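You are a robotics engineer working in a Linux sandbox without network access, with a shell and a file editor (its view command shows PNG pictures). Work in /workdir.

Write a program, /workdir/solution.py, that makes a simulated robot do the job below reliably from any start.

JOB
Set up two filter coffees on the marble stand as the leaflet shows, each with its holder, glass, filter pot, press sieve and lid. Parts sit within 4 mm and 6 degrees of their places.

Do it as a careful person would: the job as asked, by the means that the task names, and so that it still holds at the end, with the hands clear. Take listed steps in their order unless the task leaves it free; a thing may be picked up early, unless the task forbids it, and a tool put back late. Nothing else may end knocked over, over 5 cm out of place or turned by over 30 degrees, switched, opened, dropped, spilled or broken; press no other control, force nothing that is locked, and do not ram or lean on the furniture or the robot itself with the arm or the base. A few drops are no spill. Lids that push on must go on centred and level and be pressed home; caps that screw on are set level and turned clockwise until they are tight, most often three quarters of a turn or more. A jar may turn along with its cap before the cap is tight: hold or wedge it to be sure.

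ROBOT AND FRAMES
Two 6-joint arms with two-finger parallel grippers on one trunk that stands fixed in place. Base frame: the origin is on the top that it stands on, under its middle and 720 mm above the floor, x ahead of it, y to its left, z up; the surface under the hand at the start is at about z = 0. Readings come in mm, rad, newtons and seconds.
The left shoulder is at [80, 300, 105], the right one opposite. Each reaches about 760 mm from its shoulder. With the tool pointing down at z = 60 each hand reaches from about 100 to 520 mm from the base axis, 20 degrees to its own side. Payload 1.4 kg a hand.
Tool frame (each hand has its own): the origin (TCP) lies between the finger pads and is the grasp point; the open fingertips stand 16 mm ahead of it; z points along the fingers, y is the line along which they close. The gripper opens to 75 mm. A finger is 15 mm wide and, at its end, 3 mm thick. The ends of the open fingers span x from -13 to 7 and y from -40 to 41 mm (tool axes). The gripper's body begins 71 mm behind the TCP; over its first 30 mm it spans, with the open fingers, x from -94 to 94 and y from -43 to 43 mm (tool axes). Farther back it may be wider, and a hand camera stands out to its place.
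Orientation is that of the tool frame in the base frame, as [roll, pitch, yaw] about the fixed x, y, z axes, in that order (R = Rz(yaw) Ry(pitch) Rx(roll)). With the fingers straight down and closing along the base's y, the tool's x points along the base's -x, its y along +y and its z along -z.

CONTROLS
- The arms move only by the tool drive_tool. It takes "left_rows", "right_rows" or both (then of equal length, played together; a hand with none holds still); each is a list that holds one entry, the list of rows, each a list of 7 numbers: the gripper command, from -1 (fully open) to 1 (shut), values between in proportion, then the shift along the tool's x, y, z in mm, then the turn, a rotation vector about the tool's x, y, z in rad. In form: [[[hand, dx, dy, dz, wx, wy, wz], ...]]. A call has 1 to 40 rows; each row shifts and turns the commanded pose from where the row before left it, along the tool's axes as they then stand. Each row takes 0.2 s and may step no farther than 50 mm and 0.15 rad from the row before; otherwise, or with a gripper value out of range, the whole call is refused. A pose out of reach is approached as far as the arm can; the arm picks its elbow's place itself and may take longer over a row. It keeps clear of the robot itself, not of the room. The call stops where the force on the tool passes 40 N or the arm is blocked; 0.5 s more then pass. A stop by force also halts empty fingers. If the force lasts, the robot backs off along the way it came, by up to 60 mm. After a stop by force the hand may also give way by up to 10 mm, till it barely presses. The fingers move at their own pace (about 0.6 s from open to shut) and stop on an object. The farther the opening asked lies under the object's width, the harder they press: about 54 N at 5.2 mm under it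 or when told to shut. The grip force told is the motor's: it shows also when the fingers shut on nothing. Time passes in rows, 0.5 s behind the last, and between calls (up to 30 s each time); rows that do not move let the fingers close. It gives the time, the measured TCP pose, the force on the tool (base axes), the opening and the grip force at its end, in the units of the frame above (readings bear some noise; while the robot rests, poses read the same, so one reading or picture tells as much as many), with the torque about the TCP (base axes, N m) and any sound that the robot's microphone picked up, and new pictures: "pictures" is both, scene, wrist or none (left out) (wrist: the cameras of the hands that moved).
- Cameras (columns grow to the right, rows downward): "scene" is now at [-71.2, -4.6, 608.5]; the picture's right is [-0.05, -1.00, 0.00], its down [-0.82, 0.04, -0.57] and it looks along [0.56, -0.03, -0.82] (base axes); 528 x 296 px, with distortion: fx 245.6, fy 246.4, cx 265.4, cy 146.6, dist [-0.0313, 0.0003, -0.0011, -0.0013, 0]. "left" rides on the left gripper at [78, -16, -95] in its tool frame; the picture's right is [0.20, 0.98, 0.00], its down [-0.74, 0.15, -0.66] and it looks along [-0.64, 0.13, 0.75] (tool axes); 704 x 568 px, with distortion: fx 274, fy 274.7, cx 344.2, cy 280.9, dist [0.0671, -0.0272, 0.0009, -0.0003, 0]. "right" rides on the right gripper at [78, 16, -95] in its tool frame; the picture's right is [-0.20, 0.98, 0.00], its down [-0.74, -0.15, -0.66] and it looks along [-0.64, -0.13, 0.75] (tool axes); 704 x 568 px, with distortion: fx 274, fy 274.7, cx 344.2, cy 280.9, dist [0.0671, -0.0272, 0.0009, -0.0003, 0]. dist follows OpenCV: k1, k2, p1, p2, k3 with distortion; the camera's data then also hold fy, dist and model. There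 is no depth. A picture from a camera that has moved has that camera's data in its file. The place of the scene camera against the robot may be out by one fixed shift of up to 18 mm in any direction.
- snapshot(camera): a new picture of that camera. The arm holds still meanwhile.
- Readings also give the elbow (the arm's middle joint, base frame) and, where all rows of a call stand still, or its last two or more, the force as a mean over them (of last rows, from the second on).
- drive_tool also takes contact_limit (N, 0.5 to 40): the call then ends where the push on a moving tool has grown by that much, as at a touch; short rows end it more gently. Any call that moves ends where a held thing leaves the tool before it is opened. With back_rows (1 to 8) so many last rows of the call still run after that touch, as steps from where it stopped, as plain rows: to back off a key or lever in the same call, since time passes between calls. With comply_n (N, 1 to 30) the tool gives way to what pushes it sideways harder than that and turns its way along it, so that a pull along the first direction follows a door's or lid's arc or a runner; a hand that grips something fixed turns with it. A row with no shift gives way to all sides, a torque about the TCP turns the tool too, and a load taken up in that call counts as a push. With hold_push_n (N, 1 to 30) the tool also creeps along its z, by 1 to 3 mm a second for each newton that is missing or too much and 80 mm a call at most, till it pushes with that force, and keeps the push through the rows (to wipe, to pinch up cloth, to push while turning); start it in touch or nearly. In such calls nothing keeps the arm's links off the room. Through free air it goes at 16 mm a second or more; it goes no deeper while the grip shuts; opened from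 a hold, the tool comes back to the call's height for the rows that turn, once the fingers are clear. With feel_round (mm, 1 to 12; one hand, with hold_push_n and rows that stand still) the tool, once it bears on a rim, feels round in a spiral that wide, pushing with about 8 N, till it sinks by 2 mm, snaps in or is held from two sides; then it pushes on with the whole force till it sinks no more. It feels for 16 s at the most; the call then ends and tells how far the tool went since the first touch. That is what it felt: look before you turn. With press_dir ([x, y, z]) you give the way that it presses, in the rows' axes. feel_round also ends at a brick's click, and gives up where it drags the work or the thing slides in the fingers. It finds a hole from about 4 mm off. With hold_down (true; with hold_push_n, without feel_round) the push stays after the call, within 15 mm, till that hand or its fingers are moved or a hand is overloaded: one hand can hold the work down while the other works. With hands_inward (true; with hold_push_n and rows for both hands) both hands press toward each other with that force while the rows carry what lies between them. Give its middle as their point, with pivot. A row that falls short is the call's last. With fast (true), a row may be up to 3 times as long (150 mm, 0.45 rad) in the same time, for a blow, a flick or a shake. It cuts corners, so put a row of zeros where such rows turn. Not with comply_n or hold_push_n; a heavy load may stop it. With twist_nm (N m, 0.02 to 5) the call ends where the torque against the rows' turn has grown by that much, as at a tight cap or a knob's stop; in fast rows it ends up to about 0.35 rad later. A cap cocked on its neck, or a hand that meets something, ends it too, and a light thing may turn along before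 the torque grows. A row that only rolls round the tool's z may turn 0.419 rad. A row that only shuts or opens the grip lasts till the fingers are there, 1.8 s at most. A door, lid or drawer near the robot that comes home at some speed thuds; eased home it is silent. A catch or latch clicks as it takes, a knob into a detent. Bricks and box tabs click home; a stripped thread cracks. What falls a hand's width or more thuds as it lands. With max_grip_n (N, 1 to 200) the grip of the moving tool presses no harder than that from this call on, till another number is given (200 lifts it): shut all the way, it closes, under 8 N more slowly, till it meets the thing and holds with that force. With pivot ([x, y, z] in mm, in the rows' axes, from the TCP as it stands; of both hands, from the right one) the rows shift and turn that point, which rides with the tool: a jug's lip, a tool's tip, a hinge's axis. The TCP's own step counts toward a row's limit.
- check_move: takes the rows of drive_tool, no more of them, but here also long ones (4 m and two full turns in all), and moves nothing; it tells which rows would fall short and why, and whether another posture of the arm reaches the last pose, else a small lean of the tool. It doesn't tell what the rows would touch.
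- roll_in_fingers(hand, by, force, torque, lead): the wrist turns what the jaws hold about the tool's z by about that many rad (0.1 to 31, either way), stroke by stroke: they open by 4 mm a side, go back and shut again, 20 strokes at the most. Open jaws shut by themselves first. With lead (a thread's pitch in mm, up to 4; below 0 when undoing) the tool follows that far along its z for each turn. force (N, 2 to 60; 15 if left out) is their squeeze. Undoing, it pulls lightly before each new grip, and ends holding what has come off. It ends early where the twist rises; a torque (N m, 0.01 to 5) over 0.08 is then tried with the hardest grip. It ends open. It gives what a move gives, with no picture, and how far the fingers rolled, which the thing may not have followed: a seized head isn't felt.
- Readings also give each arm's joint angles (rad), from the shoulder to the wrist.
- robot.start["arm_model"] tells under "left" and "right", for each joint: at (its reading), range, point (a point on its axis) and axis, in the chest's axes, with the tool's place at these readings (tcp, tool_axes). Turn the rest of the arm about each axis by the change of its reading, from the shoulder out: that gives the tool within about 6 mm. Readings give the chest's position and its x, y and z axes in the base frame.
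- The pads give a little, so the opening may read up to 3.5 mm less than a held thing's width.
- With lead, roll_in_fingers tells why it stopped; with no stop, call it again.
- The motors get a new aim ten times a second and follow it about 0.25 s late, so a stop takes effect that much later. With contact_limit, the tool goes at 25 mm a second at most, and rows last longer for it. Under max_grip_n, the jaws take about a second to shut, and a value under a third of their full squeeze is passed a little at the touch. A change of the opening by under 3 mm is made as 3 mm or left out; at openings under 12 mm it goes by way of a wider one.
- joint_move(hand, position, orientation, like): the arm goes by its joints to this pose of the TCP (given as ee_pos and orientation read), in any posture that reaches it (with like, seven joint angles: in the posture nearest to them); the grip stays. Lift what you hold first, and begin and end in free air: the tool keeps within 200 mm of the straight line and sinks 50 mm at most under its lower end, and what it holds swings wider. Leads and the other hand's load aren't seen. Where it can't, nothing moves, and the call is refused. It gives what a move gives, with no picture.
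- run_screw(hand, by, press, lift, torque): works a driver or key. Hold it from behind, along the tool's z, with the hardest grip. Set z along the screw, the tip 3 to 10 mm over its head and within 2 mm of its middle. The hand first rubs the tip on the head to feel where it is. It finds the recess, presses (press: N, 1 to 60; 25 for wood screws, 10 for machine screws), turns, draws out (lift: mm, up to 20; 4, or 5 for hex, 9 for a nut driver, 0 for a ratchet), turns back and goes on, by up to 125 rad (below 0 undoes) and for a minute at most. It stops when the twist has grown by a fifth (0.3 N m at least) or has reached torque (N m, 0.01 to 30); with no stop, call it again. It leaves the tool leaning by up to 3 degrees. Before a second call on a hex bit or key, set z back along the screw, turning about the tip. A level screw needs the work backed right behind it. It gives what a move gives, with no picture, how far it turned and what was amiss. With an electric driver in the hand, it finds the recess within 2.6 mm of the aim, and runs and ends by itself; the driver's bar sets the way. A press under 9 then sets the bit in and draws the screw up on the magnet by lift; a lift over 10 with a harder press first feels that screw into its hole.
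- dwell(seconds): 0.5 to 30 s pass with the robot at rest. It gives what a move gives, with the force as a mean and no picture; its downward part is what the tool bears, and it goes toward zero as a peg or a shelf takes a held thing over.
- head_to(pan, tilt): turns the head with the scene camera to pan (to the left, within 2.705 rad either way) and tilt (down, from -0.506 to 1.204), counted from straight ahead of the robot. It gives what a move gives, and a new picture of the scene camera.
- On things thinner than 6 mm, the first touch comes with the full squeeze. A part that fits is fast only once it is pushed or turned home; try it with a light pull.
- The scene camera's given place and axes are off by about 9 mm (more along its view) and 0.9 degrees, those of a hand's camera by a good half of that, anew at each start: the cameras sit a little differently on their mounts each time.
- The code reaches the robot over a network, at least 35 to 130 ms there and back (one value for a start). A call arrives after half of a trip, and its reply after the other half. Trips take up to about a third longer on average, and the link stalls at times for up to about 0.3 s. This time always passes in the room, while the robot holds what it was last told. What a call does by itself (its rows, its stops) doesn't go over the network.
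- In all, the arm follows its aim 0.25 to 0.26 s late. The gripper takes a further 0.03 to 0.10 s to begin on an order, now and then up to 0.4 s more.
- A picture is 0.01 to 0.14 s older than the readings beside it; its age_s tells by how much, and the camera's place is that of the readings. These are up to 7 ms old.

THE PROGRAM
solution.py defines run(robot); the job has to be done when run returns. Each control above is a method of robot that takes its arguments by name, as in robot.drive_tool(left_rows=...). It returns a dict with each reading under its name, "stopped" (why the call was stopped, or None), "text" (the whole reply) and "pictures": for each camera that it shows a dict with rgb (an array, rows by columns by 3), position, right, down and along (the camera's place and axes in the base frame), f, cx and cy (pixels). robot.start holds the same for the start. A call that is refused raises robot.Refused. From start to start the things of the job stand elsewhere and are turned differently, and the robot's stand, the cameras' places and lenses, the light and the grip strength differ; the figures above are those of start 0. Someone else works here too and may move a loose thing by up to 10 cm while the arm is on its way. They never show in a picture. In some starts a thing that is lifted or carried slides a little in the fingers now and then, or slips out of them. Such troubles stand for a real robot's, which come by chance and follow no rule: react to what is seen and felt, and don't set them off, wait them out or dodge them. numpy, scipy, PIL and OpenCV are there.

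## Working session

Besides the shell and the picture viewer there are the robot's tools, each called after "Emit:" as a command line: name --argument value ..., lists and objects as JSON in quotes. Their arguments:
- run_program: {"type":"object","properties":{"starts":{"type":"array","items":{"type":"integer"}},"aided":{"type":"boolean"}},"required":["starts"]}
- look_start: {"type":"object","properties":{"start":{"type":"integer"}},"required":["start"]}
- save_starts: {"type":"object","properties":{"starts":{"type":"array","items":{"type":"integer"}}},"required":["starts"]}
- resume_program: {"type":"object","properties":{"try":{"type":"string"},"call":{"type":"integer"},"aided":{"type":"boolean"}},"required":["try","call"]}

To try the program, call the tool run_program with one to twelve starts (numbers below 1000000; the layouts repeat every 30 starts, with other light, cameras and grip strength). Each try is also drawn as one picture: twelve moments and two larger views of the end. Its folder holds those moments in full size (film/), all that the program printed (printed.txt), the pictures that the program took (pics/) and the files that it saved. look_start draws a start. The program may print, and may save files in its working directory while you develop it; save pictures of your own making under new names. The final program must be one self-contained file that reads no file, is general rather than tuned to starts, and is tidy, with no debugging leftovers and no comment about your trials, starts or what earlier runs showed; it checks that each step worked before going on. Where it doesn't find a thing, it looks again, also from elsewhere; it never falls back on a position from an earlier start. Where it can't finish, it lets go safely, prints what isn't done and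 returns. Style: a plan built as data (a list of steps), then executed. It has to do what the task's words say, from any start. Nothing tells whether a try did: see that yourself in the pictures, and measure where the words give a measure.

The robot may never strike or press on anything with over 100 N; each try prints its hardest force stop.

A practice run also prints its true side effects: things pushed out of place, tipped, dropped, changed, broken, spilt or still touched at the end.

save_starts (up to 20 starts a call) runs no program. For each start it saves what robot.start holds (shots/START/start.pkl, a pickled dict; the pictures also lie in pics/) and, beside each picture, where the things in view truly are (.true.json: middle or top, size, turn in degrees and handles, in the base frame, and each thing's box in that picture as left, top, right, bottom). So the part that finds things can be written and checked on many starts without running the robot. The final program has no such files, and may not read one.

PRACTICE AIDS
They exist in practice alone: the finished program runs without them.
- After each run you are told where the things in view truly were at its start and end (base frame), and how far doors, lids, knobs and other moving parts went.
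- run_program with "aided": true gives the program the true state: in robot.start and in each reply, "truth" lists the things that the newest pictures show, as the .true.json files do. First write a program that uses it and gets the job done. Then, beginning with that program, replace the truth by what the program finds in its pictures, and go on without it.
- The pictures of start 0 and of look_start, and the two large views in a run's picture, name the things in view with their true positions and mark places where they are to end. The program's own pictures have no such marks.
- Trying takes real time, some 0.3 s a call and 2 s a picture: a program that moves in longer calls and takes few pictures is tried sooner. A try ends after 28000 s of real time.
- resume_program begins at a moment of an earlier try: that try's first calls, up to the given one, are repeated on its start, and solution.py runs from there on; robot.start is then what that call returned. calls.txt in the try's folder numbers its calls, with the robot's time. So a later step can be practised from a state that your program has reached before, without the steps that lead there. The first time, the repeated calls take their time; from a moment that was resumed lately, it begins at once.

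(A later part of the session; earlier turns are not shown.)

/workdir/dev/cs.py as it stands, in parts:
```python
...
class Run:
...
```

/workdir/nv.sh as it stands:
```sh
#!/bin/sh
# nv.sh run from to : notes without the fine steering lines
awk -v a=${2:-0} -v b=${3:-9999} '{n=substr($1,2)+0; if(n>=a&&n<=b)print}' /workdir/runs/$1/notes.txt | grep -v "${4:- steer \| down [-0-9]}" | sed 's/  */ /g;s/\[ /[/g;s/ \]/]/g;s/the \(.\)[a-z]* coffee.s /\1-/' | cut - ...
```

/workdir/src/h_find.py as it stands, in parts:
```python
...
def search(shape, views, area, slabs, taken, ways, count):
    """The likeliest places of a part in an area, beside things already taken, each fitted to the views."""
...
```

Emit:
run_program --starts '[0,19,1,4,8,11,18,23]' --aided true

```text
start 0: the program ran to its end; ended at 1007 s after 386 calls; force stops 0; side effects: none; picture: runs/016_start0/film.png
truly, at the start (base frame, mm): marble stand middle [279.0, -122.0, 9.0], turned 178.0 degrees; glass holder middle [224.0, 271.0, 31.0], turned -166.0 degrees; coffee glass middle [465.0, 162.0, 50.0], turned 37.0 degrees; filter pot middle [456.0, 29.0, 39.0], turned -168.0 degrees; press sieve middle [362.0, 135.0, 27.0], turned -90.0 degrees; filter lid middle [204.0, 27.0, 22.0], turned 31.0 degrees; glass holder middle [301.0, -488.0, 34.0], turned -20.0 degrees; coffee glass middle [433.0, -515.0, 50.0], turned -151.0 degrees; filter pot middle [448.0, -304.0, 35.0], turned 130.0 degrees; press sieve middle [409.0, -412.0, 27.0], turned -94.0 degrees; filter lid middle [246.0, -380.0, 26.0], turned -130.0 degrees; left filter coffee parts board middle [357.0, 135.0, 5.0], turned -90.0 degrees; right filter coffee parts board middle [355.0, -443.0, 5.0],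 turned -88.0 degrees
truly, at the end (base frame, mm): marble stand middle [279.0, -122.0, 9.0], turned 178.0 degrees; glass holder middle [213.0, -120.0, 32.0], turned 178.0 degrees; coffee glass middle [224.0, -121.0, 52.0], turned -25.0 degrees; filter pot middle [224.0, -120.0, 113.0], turned 131.0 degrees; filter lid middle [224.0, -121.0, 151.0], turned 34.0 degrees; glass holder middle [344.0, -123.0, 32.0], turned -1.0 degrees; coffee glass middle [334.0, -123.0, 52.0], turned -55.0 degrees; filter pot middle [335.0, -123.0, 113.0], turned 133.0 degrees; filter lid middle [336.0, -123.0, 151.0], turned 54.0 degrees; right filter coffee parts board middle [355.0, -443.0, 5.0], turned -88.0 degrees; left filter coffee parts board middle [357.0, 135.0, 5.0], turned -90.0 degrees
The right coffee's lid is not to be made out in the fingers.
The right coffee's lid is not to be made out in the fingers.
The right coffee's lid is not to be made out in the fingers.
The right coffee's lid is not to be made out in the fingers.
The right coffee's lid is not to be made out in the fingers.
The right coffee's lid is not to be made out in the fingers.
Both filter coffees are set up.
calls 386 pics 145 wall 1670 robot 1350 cpu 148 mem 292

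start 19: the program ran to its end; ended at 829 s after 344 calls; force stops 0; side effects: none; picture: runs/016_start19/film.png
truly, at the start (base frame, mm): marble stand middle [348.0, -135.0, 9.0], turned 5.0 degrees; glass holder middle [135.0, 59.0, 27.0], turned 141.0 degrees; coffee glass middle [454.0, 222.0, 50.0], turned -164.0 degrees; filter pot middle [327.0, 71.0, 39.0], turned -25.0 degrees; press sieve middle [335.0, 249.0, 25.0], turned 155.0 degrees; filter lid middle [235.0, 64.0, 26.0], turned -95.0 degrees; glass holder middle [289.0, -501.0, 31.0], turned 14.0 degrees; coffee glass middle [397.0, -460.0, 50.0], turned -108.0 degrees; filter pot middle [463.0, -308.0, 39.0], turned 176.0 degrees; press sieve middle [347.0, -309.0, 27.0], turned 120.0 degrees; filter lid middle [241.0, -344.0, 26.0], turned 93.0 degrees; right filter coffee parts board middle [357.0, -367.0, 5.0], turned -89.0 degrees; left filter coffee parts board middle [316.0, 122.0, 5.0], turned -95.0 degrees; filter coffee leaflet middle [624.0, -149.0, 133.0], turned -91.0 degrees
truly, at the end (base frame, mm): marble stand middle [348.0, -135.0, 9.0], turned 5.0 degrees; glass holder middle [282.0, -140.0, 32.0], turned -176.0 degrees; coffee glass middle [293.0, -140.0, 52.0], turned 178.0 degrees; filter pot middle [294.0, -140.0, 113.0], turned -98.0 degrees; filter lid middle [293.0, -141.0, 151.0], turned -108.0 degrees; glass holder middle [414.0, -128.0, 32.0], turned 6.0 degrees; coffee glass middle [404.0, -128.0, 52.0], turned -83.0 degrees; filter pot middle [404.0, -129.0, 113.0], turned -142.0 degrees; filter lid middle [405.0, -129.0, 151.0], turned 170.0 degrees; right filter coffee parts board middle [357.0, -367.0, 5.0], turned -89.0 degrees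; left filter coffee parts board middle [316.0, 122.0, 5.0], turned -95.0 degrees
Both filter coffees are set up.
calls 344 pics 127 wall 1384 robot 1067 cpu 126 mem 293

start 1: the program ran to its end; ended at 865 s after 344 calls; force stops 0; side effects: none; picture: runs/016_start1/film.png
truly, at the start (base frame, mm): marble stand middle [363.0, 88.0, 9.0], turned -24.0 degrees; coffee glass middle [417.0, 409.0, 50.0], turned -51.0 degrees; filter pot middle [308.0, 463.0, 34.0], turned 10.0 degrees; press sieve middle [344.0, 232.0, 27.0], turned 6.0 degrees; filter lid middle [183.0, 264.0, 16.0], turned 100.0 degrees; glass holder middle [281.0, -271.0, 34.0], turned 122.0 degrees; coffee glass middle [485.0, -375.0, 27.0], turned -6.0 degrees; filter pot middle [378.0, -111.0, 39.0], turned -6.0 degrees; press sieve middle [356.0, -200.0, 27.0], turned -81.0 degrees; filter lid middle [207.0, -179.0, 26.0], turned -29.0 degrees; left filter coffee parts board middle [354.0, 324.0, 5.0], turned -88.0 degrees; right filter coffee parts board middle [351.0, -201.0, 5.0], turned -81.0 degrees; filter coffee leaflet middle [624.0, 19.0, 133.0], turned -89.0 degrees
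truly, at the end (base frame, mm): marble stand middle [363.0, 88.0, 9.0], turned -24.0 degrees; glass holder middle [423.0, 61.0, 32.0], turned -24.0 degrees; coffee glass middle [414.0, 65.0, 52.0], turned -108.0 degrees; filter pot middle [415.0, 65.0, 113.0], turned -15.0 degrees; filter lid middle [414.0, 66.0, 151.0], turned 90.0 degrees; glass holder middle [303.0, 115.0, 32.0], turned 157.0 degrees; coffee glass middle [313.0, 112.0, 52.0], turned 52.0 degrees; filter pot middle [312.0, 111.0, 113.0], turned 4.0 degrees; filter lid middle [313.0, 111.0, 151.0], turned 67.0 degrees; left filter coffee parts board middle [354.0, 324.0, 5.0], turned -88.0 degrees; right filter coffee parts board middle [351.0, -201.0, 5.0], turned -81.0 degrees
Both filter coffees are set up.
calls 344 pics 127 wall 1470 robot 1145 cpu 131 mem 300

start 4: the program ran to its end; ended at 842 s after 336 calls; force stops 0; side effects: none; picture: runs/016_start4/film.png
truly, at the start (base frame, mm): marble stand middle [356.0, -28.0, 9.0], turned -151.0 degrees; glass holder middle [288.0, 361.0, 34.0], turned 74.0 degrees; coffee glass middle [386.0, 230.0, 50.0], turned 77.0 degrees; filter pot middle [404.0, 132.0, 39.0], turned -14.0 degrees; press sieve middle [439.0, 369.0, 23.0], turned 95.0 degrees; filter lid middle [258.0, 212.0, 26.0], turned 93.0 degrees; glass holder middle [174.0, -229.0, 28.0], turned 125.0 degrees; coffee glass middle [530.0, -464.0, 27.0], turned 7.0 degrees; filter pot middle [478.0, -294.0, 39.0], turned -174.0 degrees; press sieve middle [405.0, -219.0, 27.0], turned -30.0 degrees; filter lid middle [287.0, -337.0, 26.0], turned 134.0 degrees; right filter coffee parts board middle [349.0, -283.0, 5.0], turned -85.0 degrees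; left filter coffee parts board middle [357.0, 235.0, 5.0], turned -90.0 degrees; filter coffee leaflet middle [622.0, -30.0, 133.0], turned -90.0 degrees
truly, at the end (base frame, mm): marble stand middle [356.0, -28.0, 9.0], turned -151.0 degrees; glass holder middle [414.0, 4.0, 32.0], turned 29.0 degrees; coffee glass middle [406.0, -1.0, 52.0], turned 61.0 degrees; filter pot middle [406.0, -2.0, 113.0], turned -34.0 degrees; filter lid middle [406.0, -3.0, 151.0], turned 59.0 degrees; glass holder middle [299.0, -60.0, 32.0], turned -150.0 degrees; coffee glass middle [308.0, -54.0, 52.0], turned 141.0 degrees; filter pot middle [308.0, -54.0, 113.0], turned -129.0 degrees; filter lid middle [308.0, -54.0, 151.0], turned -122.0 degrees; right filter coffee parts board middle [349.0, -283.0, 5.0], turned -85.0 degrees; left filter coffee parts board middle [357.0, 235.0, 5.0], turned -90.0 degrees
A move was cut short: out of reach.
Both filter coffees are set up.
calls 336 pics 129 wall 1366 robot 1050 cpu 131 mem 290

start 8: the program ran to its end; ended at 837 s after 335 calls; force stops 0; side effects: none; picture: runs/016_start8/film.png
truly, at the start (base frame, mm): marble stand middle [252.0, -70.0, 9.0], turned 166.0 degrees; glass holder middle [255.0, 289.0, 34.0], turned -31.0 degrees; coffee glass middle [438.0, 435.0, 27.0], turned 179.0 degrees; filter pot middle [455.0, 145.0, 39.0], turned -100.0 degrees; press sieve middle [327.0, 154.0, 27.0], turned 93.0 degrees; filter lid middle [186.0, 123.0, 16.0], turned -161.0 degrees; glass holder middle [189.0, -248.0, 29.0], turned -98.0 degrees; coffee glass middle [442.0, -356.0, 50.0], turned -19.0 degrees; filter pot middle [456.0, -232.0, 39.0], turned -174.0 degrees; press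 sieve middle [305.0, -367.0, 27.0], turned 99.0 degrees; filter lid middle [279.0, -236.0, 26.0], turned 157.0 degrees; right filter coffee parts board middle [346.0, -330.0, 5.0], turned -97.0 degrees; left filter coffee parts board middle [357.0, 235.0, 5.0], turned -90.0 degrees; filter coffee leaflet middle [614.0, 25.0, 133.0], turned -91.0 degrees
truly, at the end (base frame, mm): marble stand middle [252.0, -70.0, 9.0], turned 166.0 degrees; glass holder middle [188.0, -54.0, 32.0], turned 166.0 degrees; coffee glass middle [198.0, -57.0, 52.0], turned 68.0 degrees; filter pot middle [198.0, -57.0, 113.0], turned -173.0 degrees; filter lid middle [198.0, -57.0, 151.0], turned 160.0 degrees; glass holder middle [316.0, -86.0, 32.0], turned -14.0 degrees; coffee glass middle [306.0, -82.0, 52.0], turned 15.0 degrees; filter pot middle [306.0, -82.0, 113.0], turned -152.0 degrees; filter lid middle [307.0, -82.0, 151.0], turned 139.0 degrees; right filter coffee parts board middle [346.0, -330.0, 5.0], turned -97.0 degrees; left filter coffee parts board middle [357.0, 235.0, 5.0], turned -90.0 degrees
Both filter coffees are set up.
calls 335 pics 127 wall 1419 robot 1102 cpu 129 mem 291

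start 11: the program ran to its end; ended at 797 s after 334 calls; force stops 0; side effects: none; picture: runs/016_start11/film.png
truly, at the start (base frame, mm): marble stand middle [253.0, -13.0, 9.0], turned 149.0 degrees; glass holder middle [270.0, 378.0, 29.0], turned 150.0 degrees; coffee glass middle [401.0, 429.0, 27.0], turned 7.0 degrees; filter pot middle [452.0, 264.0, 39.0], turned 127.0 degrees; press sieve middle [504.0, 362.0, 24.0], turned -100.0 degrees; filter lid middle [199.0, 257.0, 22.0], turned -100.0 degrees; glass holder middle [286.0, -386.0, 34.0], turned -81.0 degrees; coffee glass middle [451.0, -386.0, 50.0], turned 179.0 degrees; filter pot middle [440.0, -192.0, 39.0], turned -162.0 degrees; press sieve middle [339.0, -225.0, 27.0], turned 27.0 degrees; filter lid middle [235.0, -233.0, 26.0], turned -173.0 degrees; right filter coffee parts board middle [351.0, -316.0, 5.0], turned -81.0 degrees; left filter coffee parts board middle [358.0, 238.0, 5.0], turned -88.0 degrees; filter coffee leaflet middle [625.0, 55.0, 133.0], turned -90.0 degrees
truly, at the end (base frame, mm): marble stand middle [253.0, -13.0, 9.0], turned 149.0 degrees; glass holder middle [197.0, 20.0, 32.0], turned 149.0 degrees; coffee glass middle [205.0, 14.0, 52.0], turned -150.0 degrees; filter pot middle [205.0, 15.0, 113.0], turned 37.0 degrees; filter lid middle [205.0, 16.0, 151.0], turned -121.0 degrees; glass holder middle [310.0, -46.0, 32.0], turned -31.0 degrees; coffee glass middle [301.0, -42.0, 52.0], turned -165.0 degrees; filter pot middle [301.0, -41.0, 113.0], turned -118.0 degrees; filter lid middle [301.0, -41.0, 151.0], turned -128.0 degrees; right filter coffee parts board middle [351.0, -316.0, 5.0], turned -81.0 degrees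; left filter coffee parts board middle [358.0, 238.0, 5.0], turned -88.0 degrees
The left coffee's pot is not exactly in its place.
Both filter coffees are set up.
calls 334 pics 129 wall 1314 robot 992 cpu 128 mem 289

start 18: the program ran to its end; ended at 1267 s after 565 calls; force stops 0; side effects: none; picture: runs/016_start18/film.png
truly, at the start (base frame, mm): marble stand middle [381.0, -27.0, 9.0], turned 168.0 degrees; glass holder middle [211.0, 314.0, 34.0], turned -41.0 degrees; coffee glass middle [485.0, 417.0, 27.0], turned 170.0 degrees; filter pot middle [336.0, 155.0, 39.0], turned 42.0 degrees; press sieve middle [374.0, 292.0, 27.0], turned -103.0 degrees; filter lid middle [240.0, 167.0, 26.0], turned -8.0 degrees; glass holder middle [297.0, -400.0, 34.0], turned 66.0 degrees; coffee glass middle [413.0, -487.0, 27.0], turned 168.0 degrees; filter pot middle [513.0, -333.0, 35.0], turned -144.0 degrees; press sieve middle [305.0, -263.0, 27.0], turned -31.0 degrees; filter lid middle [194.0, -187.0, 21.0], turned 52.0 degrees; left filter coffee parts board middle [326.0, 257.0, 5.0], turned -104.0 degrees; right filter coffee parts board middle [357.0, -295.0, 5.0], turned -90.0 degrees; filter coffee leaflet middle [617.0, -32.0, 133.0], turned -91.0 degrees
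truly, at the end (base frame, mm): marble stand middle [381.0, -27.0, 9.0], turned 168.0 degrees; glass holder middle [317.0, -13.0, 32.0], turned 168.0 degrees; coffee glass middle [326.0, -15.0, 52.0], turned 135.0 degrees; filter pot middle [326.0, -14.0, 113.0], turned -29.0 degrees; filter lid middle [326.0, -13.0, 151.0], turned -29.0 degrees; glass holder middle [446.0, -40.0, 32.0], turned -12.0 degrees; coffee glass middle [437.0, -38.0, 52.0], turned -142.0 degrees; filter pot middle [438.0, -39.0, 113.0], turned -83.0 degrees; filter lid middle [437.0, -39.0, 151.0], turned 90.0 degrees; left filter coffee parts board middle [326.0, 257.0, 5.0], turned -104.0 degrees; right filter coffee parts board middle [357.0, -295.0, 5.0], turned -90.0 degrees
The right coffee's pot is not exactly in its place.
The right coffee's pot is not exactly in its place.
The right coffee's pot is not exactly in its place.
The right coffee's pot is not exactly in its place.
The right coffee's pot is not exactly in its place.
The right coffee's lid is not exactly in its place.
Both filter coffees are set up.
calls 565 pics 187 wall 2023 robot 1648 cpu 182 mem 295

start 23: the program ran to its end; ended at 860 s after 343 calls; force stops 0; side effects: none; picture: runs/016_start23/film.png
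truly, at the start (base frame, mm): marble stand middle [247.0, 76.0, 9.0], turned -74.0 degrees; glass holder middle [185.0, 268.0, 34.0], turned -125.0 degrees; coffee glass middle [315.0, 533.0, 27.0], turned -158.0 degrees; filter pot middle [468.0, 376.0, 34.0], turned 70.0 degrees; press sieve middle [373.0, 356.0, 27.0], turned 176.0 degrees; filter lid middle [141.0, 418.0, 17.0], turned -104.0 degrees; glass holder middle [227.0, -339.0, 30.0], turned 149.0 degrees; coffee glass middle [375.0, -301.0, 50.0], turned 63.0 degrees; filter pot middle [392.0, -56.0, 34.0], turned 167.0 degrees; press sieve middle [282.0, -170.0, 27.0], turned -163.0 degrees; filter lid middle [233.0, -92.0, 26.0], turned -179.0 degrees; right filter coffee parts board middle [307.0, -195.0, 5.0], turned -90.0 degrees; left filter coffee parts board middle [307.0, 335.0, 5.0], turned -90.0 degrees; filter coffee leaflet middle [575.0, 68.0, 133.0], turned -90.0 degrees
truly, at the end (base frame, mm): marble stand middle [247.0, 76.0, 9.0], turned -74.0 degrees; glass holder middle [229.0, 139.0, 32.0], turned 106.0 degrees; coffee glass middle [232.0, 129.0, 52.0], turned 155.0 degrees; filter pot middle [232.0, 128.0, 113.0], turned 13.0 degrees; filter lid middle [231.0, 128.0, 151.0], turned 122.0 degrees; glass holder middle [265.0, 13.0, 32.0], turned -74.0 degrees; coffee glass middle [262.0, 22.0, 52.0], turned 153.0 degrees; filter pot middle [263.0, 22.0, 113.0], turned 93.0 degrees; filter lid middle [264.0, 23.0, 151.0], turned -164.0 degrees; left filter coffee parts board middle [307.0, 335.0, 5.0], turned -90.0 degrees; right filter coffee parts board middle [307.0, -195.0, 5.0], turned -90.0 degrees
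Both filter coffees are set up.
calls 343 pics 127 wall 1468 robot 1148 cpu 130 mem 288
```

```bash
cd /workdir; grep -n "r.*lid try 1" runs/016_start0/notes.txt | tail -1; ./nv.sh 016_start0 312 386 | grep -v "sight" | cut -c1-140 | head -50; ./nv.sh 016_start18 200 565 | grep "placed\|!!\|plan\|lowered" | cut -c1-120
```

```text
241:[277] the right coffee's lid try 1
[313] lowered to 0.3
[316] r-lid try 5
[316] plan 0.82 right lean 40 tilt 0 direct
[324] gripped 14.8 16.4 miss [0.38 -2.14 -1.43]
[328] fit | lid 0.51 [-0.8 -1.9 0.2] | stand 0.76 [-0. 0.1 -0.] | holder 0.81 [-0. 0.1 0.] | glass 0.47 [0.1 0.1 0.] | pot 0.84 [0. 0.2 0.]
[328] gauge 0.51 slid [1.43 -0.11 -1.51 -0.09 0.22 0.08]
[328] fit | lid 0.50 [-2.3 -4.9 4.] | stand 0.76 [0. 0. -0.] | holder 0.81 [0. 0. 0.] | glass 0.47 [0. 0.1 0.] | pot 0.84 [0. 0.1 0.]
[328] gauge 0.50 slid [1.45 -0.08 -1.57 -0.08 0.28 0.08]
[328] fit | lid 0.50 [-6. -12.4 13.9] | stand 0.76 [0. 0. -0.] | holder 0.81 [0. 0. 0.] | glass 0.47 [0. 0. 0.] | pot 0.84 [0. 0. 0.]
[328] gauge 0.50 slid [1.44 -0.07 -1.56 -0.08 0.3 0.08]
[328] !! r-lid is not to be made out in the fingers
[329] r-lid try 6
[333] fit | lid 0.48 [-1.2 -1.2 0.7] | stand 0.70 [0.1 -0.2 -0.] | holder 0.77 [0.1 -0.4 0.] | glass 0.44 [-0. -0.3 0.] | pot 0.83 [-0. -0.2
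[333] gauge 0.48 slid [0.82 0.43 -1.63 -0.01 0.62 -0.]
[333] fit | lid 0.48 [-3. -4.3 4.5] | stand 0.70 [0. -0.1 -0.] | holder 0.77 [0. -0.2 0.] | glass 0.45 [-0. -0.2 0.] | pot 0.83 [-0. -0.2 -0
[333] gauge 0.48 slid [1. 0.36 -1.8 -0.02 0.64 0.01]
[333] fit | lid 0.48 [-7.3 -11.6 14.4] | stand 0.70 [0. -0.1 -0.] | holder 0.77 [0. -0.1 0.] | glass 0.45 [-0. -0.2 0.] | pot 0.83 [0. -0.1 
[333] gauge 0.48 slid [1.06 0.3 -1.86 -0.04 0.64 0.03]
[333] !! r-lid is not to be made out in the fingers
[334] r-lid try 7
[338] fit | lid 0.47 [-0.5 -1.2 0.7] | stand 0.72 [-0.1 -0. -0.] | holder 0.80 [-0.1 0.1 0.] | glass 0.41 [0.1 0.2 -0.] | pot 0.83 [-0.2 0.2
[338] gauge 0.47 slid [0.51 -0.32 -1.31 0.06 -0.04 -0.05]
[338] fit | lid 0.47 [-2.5 -3.8 4.5] | stand 0.72 [-0.1 0. -0.] | holder 0.80 [-0.1 0. 0.] | glass 0.41 [0. 0.1 -0.] | pot 0.83 [-0.1 0.1 0.
[338] gauge 0.47 slid [0.54 -0.23 -1.34 0.06 -0.01 -0.05]
[338] fit | lid 0.47 [-7.5 -10.6 14.4] | stand 0.72 [-0.1 0. -0.] | holder 0.80 [-0. 0. 0.] | glass 0.41 [0. 0.1 -0.] | pot 0.83 [-0. 0. 0.]
[338] gauge 0.47 slid [0.54 -0.19 -1.33 0.05 -0.01 -0.05]
[338] !! r-lid is not to be made out in the fingers
[339] r-lid try 8
[344] gauge 0.75 slid [0.53 0.04 -1.92 0.19 0.18 -0.17]
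[351] lowered to -0.0
[354] r-lid try 9
[354] plan 0.81 right lean 40 tilt 0 direct
[362] gripped 15.0 16.6 miss [-1.73 -0.74 -0.92]
[366] fit | lid 0.50 [0.4 0.1 -0.1] | stand 0.70 [0.1 0.2 -0.] | holder 0.77 [0. 0.1 -0.] | glass 0.44 [-0.1 -0. -0.] | pot 0.83 [0.1 -0. 0.
[366] gauge 0.50 slid [-0.24 -0.29 0.27 0.17 -0.04 -0.14]
[366] fit | lid 0.50 [-1.3 -2.3 3.7] | stand 0.69 [0. 0.1 -0.] | holder 0.77 [0. 0. -0.] | glass 0.44 [-0. -0. 0.] | pot 0.83 [0. 0. 0.]
[366] gauge 0.50 slid [-0.43 -0.25 0.46 0.15 -0.11 -0.12]
[366] fit | lid 0.50 [-6.3 -9. 13.6] | stand 0.70 [0. 0. -0.] | holder 0.77 [0. 0. 0.] | glass 0.44 [-0. -0. 0.] | pot 0.83 [0. 0. 0.]
[366] gauge 0.50 slid [-0.48 -0.25 0.51 0.13 -0.12 -0.11]
[369] fit | lid 0.62 [-0.1 0. -0.2] | stand 0.74 [0. 0.2 0.] | holder 0.80 [0. 0.3 0.] | glass 0.51 [-0.2 -0.3 -0.] | pot 0.81 [0.2 -0.1 0.]
[369] gauge 0.62 slid [0.11 0.06 0.12 0.12 0.58 -0.13]
[369] fit | lid 0.62 [-1.9 -2.6 3.6] | stand 0.74 [-0. 0. 0.] | holder 0.80 [0. 0. 0.] | glass 0.51 [0. -0. -0.] | pot 0.82 [0. 0. -0.]
[369] gauge 0.62 slid [0.1 0.05 0.14 0.11 0.58 -0.13]
[369] fit | lid 0.62 [-6.9 -9.4 13.5] | stand 0.74 [0. -0. 0.] | holder 0.79 [0. -0. 0.] | glass 0.51 [0. -0. -0.] | pot 0.82 [0. -0. -0.]
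[369] gauge 0.62 slid [0.11 0.04 0.15 0.1 0.58 -0.12]
[376] lowered to 0.3
[379] fit | lid 0.67 [0.1 0.1 -0.2] | stand 0.74 [-0. -0.1 -0.] | holder 0.82 [0. 0.1 0.] | glass 0.50 [0. 0.1 -0.] | pot 0.72 [0.2 -0.2 0.]
[379] placed 0.19 [0.81 0.32 0.18 0.74 -0.32 -175.28] below [0.49, 0.4, 0.14]
[385] fit | holder 0.78 [-1.4 0.2 -0.3] | stand 0.81 [-1. 0.1 0.]
[385] placed 0.15 [0.06 -0.41 0. 0.56 0.51 -0.05] below []
[217] lowered to 0.1
[220] placed 0.63 [1.48 1.9 -0.27 0.57 0.48 109.44] below [0.34]
[220] plan 0.93 left lean 30 tilt 1 direct
[246] lowered to 0.4
[249] placed 0.25 [-0.61 0.71 -0.46 0.68 0.23 120.65] below [0.14, 0.09]
[249] plan 0.90 right lean 40 tilt 22 direct
[276] lowered to 0.6
[279] placed 0.67 [1.69 1.22 -0.44 0.06 1.22 74.41] below [0.38, 0.74]
[279] !! r-pot is not exactly in its place
[279] plan 0.93 right lean 30 tilt 1 direct
[303] lowered to 0.3
[306] placed 0.72 [1.44 2.29 -0.06 0.14 0.29 58.95] below [0.33, 0.7]
[306] !! r-pot is not exactly in its place
[306] plan 0.93 right lean 30 tilt 0 direct
[326] lowered to 0.2
[329] placed 0.79 [1.63 2.51 -0.47 0.61 0.64 34.7] below [0.37, 0.8]
[329] !! r-pot is not exactly in its place
[329] plan 0.93 right lean 30 tilt 1 direct
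[350] lowered to 0.2
[353] placed 0.84 [2.04 2.39 -0.45 0.43 0.65 34.82] below [0.35, 0.79]
[353] !! r-pot is not exactly in its place
[353] plan 0.93 right lean 30 tilt 1 direct
[376] lowered to 0.2
[379] placed 0.87 [1.49 2.84 -0.48 0.12 0.51 74.76] below [0.36, 0.73]
[379] !! r-pot is not exactly in its place
[379] plan 0.93 left lean 30 tilt 1 direct
[404] lowered to 0.3
[407] placed 0.38 [1.1 0.71 -0.27 0.29 0.32 75.05] below [0.28, 0.43]
[407] plan 0.45 left lean 20 tilt 1 direct
[435] lowered to -0.6
[438] placed 0.24 [-0.54 0.39 -0.53 -0.5 -0.81 159.73] below [0.15, 0.09, 0.34]
[438] plan 0.33 right lean 30 tilt 0 direct
[473] lowered to 0.0
[476] placed 0.15 [0.39 0.23 0.25 -0.23 0.34 44.87] below [0.28, 0.45, 0.44]
[476] plan 0.83 right lean 30 tilt 0 direct
[502] lowered to -0.4
[505] placed 0.63 [-0.44 2.48 -0.41 -0.28 -0.77 170.41] below [0.28, 0.34, 0.35]
[505] plan 0.82 left lean 40 tilt 13 direct
[531] lowered to -0.1
[534] placed 1.00 [3.96 -0.04 -0.2 -0.01 0.13 104.4] below [0.37, 0.53, 0.79]
[534] !! r-lid is not exactly in its place
[534] plan 0.81 left lean 40 tilt 0 direct
[555] lowered to -0.3
[558] placed 0.72 [3.01 -0.38 -0.22 -0.42 -0.55 49.34] below [0.29, 0.44, 0.73]
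[564] placed 0.21 [0.72 0.28 -0.07 0.3 0.28 -0.25] below []
[564] placed 0.30 [0.75 0.9 -0.03 -0.15 -0.04 0.03] below []
[564] placed 0.62 [-0.72 2.44 -0.55 -0.58 -0.91 170.42] below [0.2, 0.24, 0.25]
[564] placed 0.46 [1.91 -0.51 -0.31 -0.34 -0.28 49.32] below [0.32, 0.46, 0.7]
```

```bash
cd /workdir && ./nv.sh 016_start18 204 220 zzz | cut -c1-150; ./nv.sh 016_start18 314 329 zzz | cut -c1-175; ./nv.sh 016_start18 520 534 zzz | cut -c1-190
```

```text
[204] fit | glass 0.55 [0.3 -0.9 -0.2] | stand 0.85 [0.1 -0. 0.] | holder 0.79 [-0.3 0.1 0.]
[204] gauge 0.55 slid [0.24 -0.91 -0.03 0.08 -0.04 -0.11]
[205] steer [-1.34 0.04 -2.49 0.08 -0.17 -0.01]
[206] steer [-0.45 0.27 -0.13 0.19 -0.29 -0.07]
[207] down 32.0 [0.21 -0.5 -0.29 0.04 0.01 -0.16] F [1.9, 0.9, 0.3]
[208] down 29.5 [-0.45 -1.01 -0.69 0.01 0.06 -0.16] F [2.7, 2.7, 0.1]
[209] down 27.0 [0.34 -0.35 0.37 0.11 -0.07 -0.16] F [0.1, 0.6, -0.9]
[210] down 22.0 [-0.1 -0.67 0.08 0.04 0.02 -0.16] F [-0.4, -0.1, 0.4]
[211] down 17.0 [0.1 -0.48 0.47 0.04 0.02 -0.16] F [0.9, 0.6, -1.2]
[212] down 12.0 [0.24 -0.27 -1.03 -0.02 0.12 -0.15] F [0.0, 0.7, -0.4]
[213] down 7.0 [0.85 0.31 0.14 0.05 0.1 -0.18] F [-1.0, -0.7, -0.4]
[214] down 4.5 [0.46 0.03 -0.56 0.06 0.11 -0.2] F [0.2, -0.1, -0.8]
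[215] down 2.0 [0.03 -0.27 -0.16 0.07 0.11 -0.19] F [0.0, -0.3, -1.1]
[216] down -0.5 [-0.68 -0.79 -0.67 0.08 0.12 -0.2] F [-0.2, 0.0, -0.9]
[217] down -3.0 [-1.25 -1.24 -3.13 -0.21 0.48 -0.2] F [-0.9, -0.2, 0.7]
[217] lowered to 0.1
[220] fit | glass 0.72 [-0.6 -0.3 -0.3] | stand 0.83 [0.4 0.1 0.1] | holder 0.76 [-0.1 0.2 -0.1]
[220] placed 0.63 [1.48 1.9 -0.27 0.57 0.48 109.44] below [0.34]
[220] l-pot try 1
[220] plan 0.93 left lean 30 tilt 1 direct
[317] fit | pot 0.75 [-0.3 -0. 0.1] | stand 0.80 [-0.5 0.2 -0.] | holder 0.73 [-0.1 0. -0.] | glass 0.66 [-0. -0.4 0.]
[317] gauge 0.75 slid [0.25 0.09 -0.2 -0.43 0.74 0.35]
[319] steer [-0.49 0.33 1.04 0.14 -0.41 0.22]
[320] fit | pot 0.73 [-0.2 -0.2 0.3] | stand 0.79 [0. -0. 0.] | holder 0.74 [-0. -0.2 -0.] | glass 0.66 [0.1 -0.1 -0.]
[320] gauge 0.73 slid [0.08 -0.06 -0.39 0.03 -0.11 -0.01]
[321] steer [-0.02 0.68 -0.01 0.23 -0.42 0.01]
[322] down 8.0 [0.57 0.17 -0.41 0.23 -0.41 -0.09] F [-0.3, -0.7, -1.2]
[323] down 5.5 [0.17 -0.14 -1. 0.15 -0.32 -0.09] F [0.6, 0.9, -0.4]
[324] down 3.0 [-0.06 -0.3 -1.1 0.15 -0.32 -0.09] F [0.1, 0.4, -0.9]
[325] down 0.5 [0.1 -0.19 -0.89 0.14 -0.33 -0.06] F [0.9, 1.7, 0.1]
[326] down -2.0 [-0.52 -0.67 -2.17 -0. -0.14 -0.06] F [1.2, 0.8, -0.3]
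[326] lowered to 0.2
[329] fit | pot 0.78 [0.3 0.3 -0.6] | stand 0.79 [-0. -0.1 0.] | holder 0.74 [0.1 -0. 0.] | glass 0.50 [0.2 0.3 -0.]
[329] placed 0.79 [1.63 2.51 -0.47 0.61 0.64 34.7] below [0.37, 0.8]
[329] !! r-pot is not exactly in its place
[329] r-pot try 4
[329] plan 0.93 right lean 30 tilt 1 direct
[520] steer [0.88 -0.8 -1.28 -0.11 -0.23 0.15]
[521] fit | lid 0.64 [-0.5 0.6 -0.1] | stand 0.82 [0. 0.1 -0.] | holder 0.82 [-0. -0. 0.] | glass 0.61 [-0. 0.1 0.] | pot 0.78 [0. 0.1 0.]
[521] gauge 0.64 slid [0.52 0.4 -0.34 0.03 0.13 -0.04]
[521] fit | lid 0.64 [-3.6 1.5 3.7] | stand 0.82 [0. 0. -0.] | holder 0.82 [-0. 0. 0.] | glass 0.61 [-0. 0. 0.] | pot 0.78 [0. 0. 0.]
[521] gauge 0.64 slid [0.53 0.42 -0.36 0.05 0.14 -0.05]
[521] fit | lid 0.64 [-11.8 4. 13.5] | stand 0.82 [-0. 0. -0.] | holder 0.82 [0. 0. 0.] | glass 0.60 [-0. 0. 0.] | pot 0.78 [0. 0. 0.]
[521] gauge 0.64 slid [0.54 0.45 -0.37 0.06 0.14 -0.07]
[522] steer [-0.54 0.58 -1.26 0.2 0.01 0.07]
[523] steer [0.29 -0.35 1.18 0.09 -0.08 0.08]
[524] steer [0.39 -0.86 0.25 0.02 -0.06 0.04]
[525] steer [-0.34 -0.11 -2.11 0.3 0.24 0.07]
[526] steer [-0.39 -0.06 -1.61 0.3 0.24 0.08]
[527] down 7.0 [-0.54 -0.68 -1.93 -0.27 -0.06 0.03] F [1.8, -1.2, 0.0]
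[528] down 4.5 [-0.84 -0.37 0.57 -0.22 -0.16 -0.19] F [2.6, -3.3, 1.3]
[529] down 2.0 [-1.12 -0.12 1.62 -0.31 -0.25 -0.19] F [0.8, -0.6, 0.8]
[530] down -0.5 [-1.32 0.37 -0.29 0.04 0.08 -0.23] F [0.9, -1.0, 0.7]
[531] down -3.0 [-1.49 1.19 -2.88 0.21 0.34 -0.21] F [0.7, -1.9, 1.7]
[531] lowered to -0.1
[534] fit | lid 0.64 [0.2 0.7 -0.1] | stand 0.80 [-0.4 0. -0.] | holder 0.84 [-0.1 0.2 0.] | glass 0.58 [0.1 -0.2 0.] | pot 0.66 [0.6 -0.4 -0.]
[534] placed 1.00 [3.96 -0.04 -0.2 -0.01 0.13 104.4] below [0.37, 0.53, 0.79]
[534] !! r-lid is not exactly in its place
[534] r-lid try 2
[534] plan 0.81 left lean 40 tilt 0 direct
```

```bash
cd /workdir && cat > dev/t50.py <<'E'
# score statistics from notes
import re,glob,sys,numpy as np,collections
D=collections.defaultdict(list)
for f in sum([glob.glob(f'/workdir/runs/{p}*/notes.txt') for p in sys.argv[1:]],[]):
    L=open(f).read().split('\n');n=f.split('/')[-2]
    for i,l in enumerate(L):
        if m:=re.search(r'sight (\w+) ([\d.]+)',l): D['sight',m[1]].append((float(m[2]),n,l.split()[0]))
        if m:=re.search(r"found .*'s (\w+) ([\d.]+)",l): D['found',m[1]].append((float(m[2]),n,l.split()[0]))
        if ' fit |' in l and i+1<len(L):
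            F=re.findall(r'\| (\w+) ([\d.]+)',l);k='placed' if 'placed' in L[i+1] or '!!' in L[i+1] else 'gauge'
            D[k,F[0][0]].append((float(F[0][1]),n,l.split()[0]));D['stand',''].append((float(F[1][1]),n,l.split()[0]))
            if len(F)>2: D['base',F[-1][0]].append((float(F[-1][1]),n,l.split()[0]))
for k in sorted(D):
    v=sorted(set(D[k]));print(*k,len(v),'med',v[len(v)//2][0],' '.join(f'{s}@{n[1:3]}/{n[9:]}{c}' for s,n,c in v[:5]))
E
python dev/t50.py 014 015 016; OMP_NUM_THREADS=1 python - <<'E'
exec(open('/workdir/dev/cs.py').read())
R=Run('016_start4')
for i,d in enumerate(R.L):
    if any('reach' in k for k in d): print(i,[k for k in d['call'][1] if 'rows' in k],R.state[i][0][0],R.state[i][1][0],d['left_ee_pos'],d['right_ee_pos'],{k:v for k,v in d.items() if 'reach' in k})
E
grep -B4 -A3 '!!' runs/016_start4/notes.txt | cut -c1-140
```

```text
base glass 114 med 0.66 0.39@16/18[249] 0.4@16/11[165] 0.42@16/23[193] 0.43@14/2[228] 0.43@16/0[164]
base holder 112 med 0.79 0.6@14/5[123] 0.61@14/5[123] 0.65@14/5[119] 0.67@14/5[119] 0.68@14/5[129]
base pot 232 med 0.81 0.51@14/2[403] 0.53@16/18[564] 0.59@16/1[343] 0.6@16/19[343] 0.62@15/6[320]
found glass 34 med 0.6 0.48@16/23[25] 0.49@14/5[25] 0.51@14/29[25] 0.52@16/18[25] 0.53@16/18[25]
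found holder 31 med 0.73 0.65@15/12[25] 0.67@14/5[25] 0.67@14/7[25] 0.69@14/2[25] 0.7@15/6[25]
found lid 32 med 0.81 0.73@15/12[25] 0.74@16/19[25] 0.76@14/7[25] 0.77@16/18[25] 0.78@14/5[25]
found pot 34 med 0.84 0.64@16/18[25] 0.67@14/5[25] 0.75@14/0[25] 0.75@16/0[25] 0.75@16/19[25]
found sieve 34 med 0.71 0.6@16/11[25] 0.62@14/7[25] 0.63@16/18[25] 0.67@14/5[25] 0.68@14/0[25]
gauge glass 78 med 0.6 0.2@14/5[123] 0.25@14/5[119] 0.27@14/5[119] 0.51@16/18[200] 0.52@14/5[551]
gauge holder 67 med 0.73 0.43@14/5[37] 0.65@16/18[88] 0.66@14/5[525] 0.66@15/12[35] 0.66@16/18[85]
gauge lid 79 med 0.66 0.47@16/0[338] 0.48@16/0[333] 0.49@16/0[289] 0.5@16/0[294] 0.5@16/0[299]
gauge pot 76 med 0.78 0.64@14/5[273] 0.64@14/5[276] 0.66@14/2[239] 0.66@14/5[248] 0.67@14/5[251]
gauge sieve 65 med 0.71 0.52@16/19[239] 0.56@14/2[299] 0.56@16/19[239] 0.58@14/5[302] 0.58@15/12[266]
placed glass 35 med 0.71 0.64@14/5[150] 0.65@16/11[108] 0.66@15/6[111] 0.67@14/0[107] 0.67@15/12[113]
placed holder 60 med 0.79 0.64@14/5[81] 0.71@16/18[99] 0.72@14/5[53] 0.73@16/4[49] 0.74@14/2[55]
placed lid 61 med 0.7 0.55@16/18[564] 0.57@14/2[403] 0.59@16/18[564] 0.63@14/2[397] 0.64@14/2[403]
placed pot 38 med 0.82 0.68@14/5[262] 0.7@14/2[254] 0.72@14/5[290] 0.74@15/6[198] 0.76@16/18[279]
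placed sieve 31 med 0.67 0.58@16/19[286] 0.59@15/12[289] 0.59@16/23[281] 0.62@16/19[256] 0.63@15/12[253]
sight glass 121 med 0.6 0.38@14/5[176] 0.39@16/18[164] 0.4@14/29[127] 0.42@14/2[108] 0.42@16/23[83]
sight holder 78 med 0.76 0.63@16/1[51] 0.65@14/6[27] 0.66@14/0[52] 0.66@14/6[28] 0.66@16/18[47]
sight lid 75 med 0.79 0.53@14/2[321] 0.61@14/2[350] 0.65@14/2[320] 0.65@16/18[536] 0.65@16/18[537]
sight pot 80 med 0.85 0.07@14/5[603] 0.79@16/18[281] 0.79@16/18[309] 0.79@16/18[381] 0.8@16/18[282]
sight sieve 70 med 0.74 0.02@14/29[328] 0.5@16/19[223] 0.59@14/5[447] 0.59@14/5[465] 0.63@14/5[446]
stand  548 med 0.81 0.67@15/12[327] 0.67@16/0[164] 0.69@14/29[308] 0.69@14/5[341] 0.69@14/5[656]
52 ['right_rows'] [-1.01 -0.55  1.92  1.13  1.57 -0.1 ] [ 0.24 -0.67  2.41  1.24  1.56  0.85] [172.1, 486.8, 220.3] [166.9, -237.9, 89.4] {'right hand out of reach, approached as far as the arm can': "row 4 (row 4: the arm would meet the robot's body; short by 7.0 mm and 0.0 rad)"}
[49]    placed 0.30 [ 1.06 -0.27 -0.06 -0.02  0.33  0.24] below []
[49] the right coffee's holder try 1
[49]    plan 0.56 right lean 0 tilt 12 direct
[51]    sight holder 0.80 moved [0.23 0.17 0.01] tilt 11.5
[52] !! a move was cut short: out of reach
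[53] the right coffee's holder try 2
[53]    plan 0.41 right lean 10 tilt 12 direct
[54]    sight holder 0.72 moved [-1.   -0.76 -0.48] tilt 11.5
```

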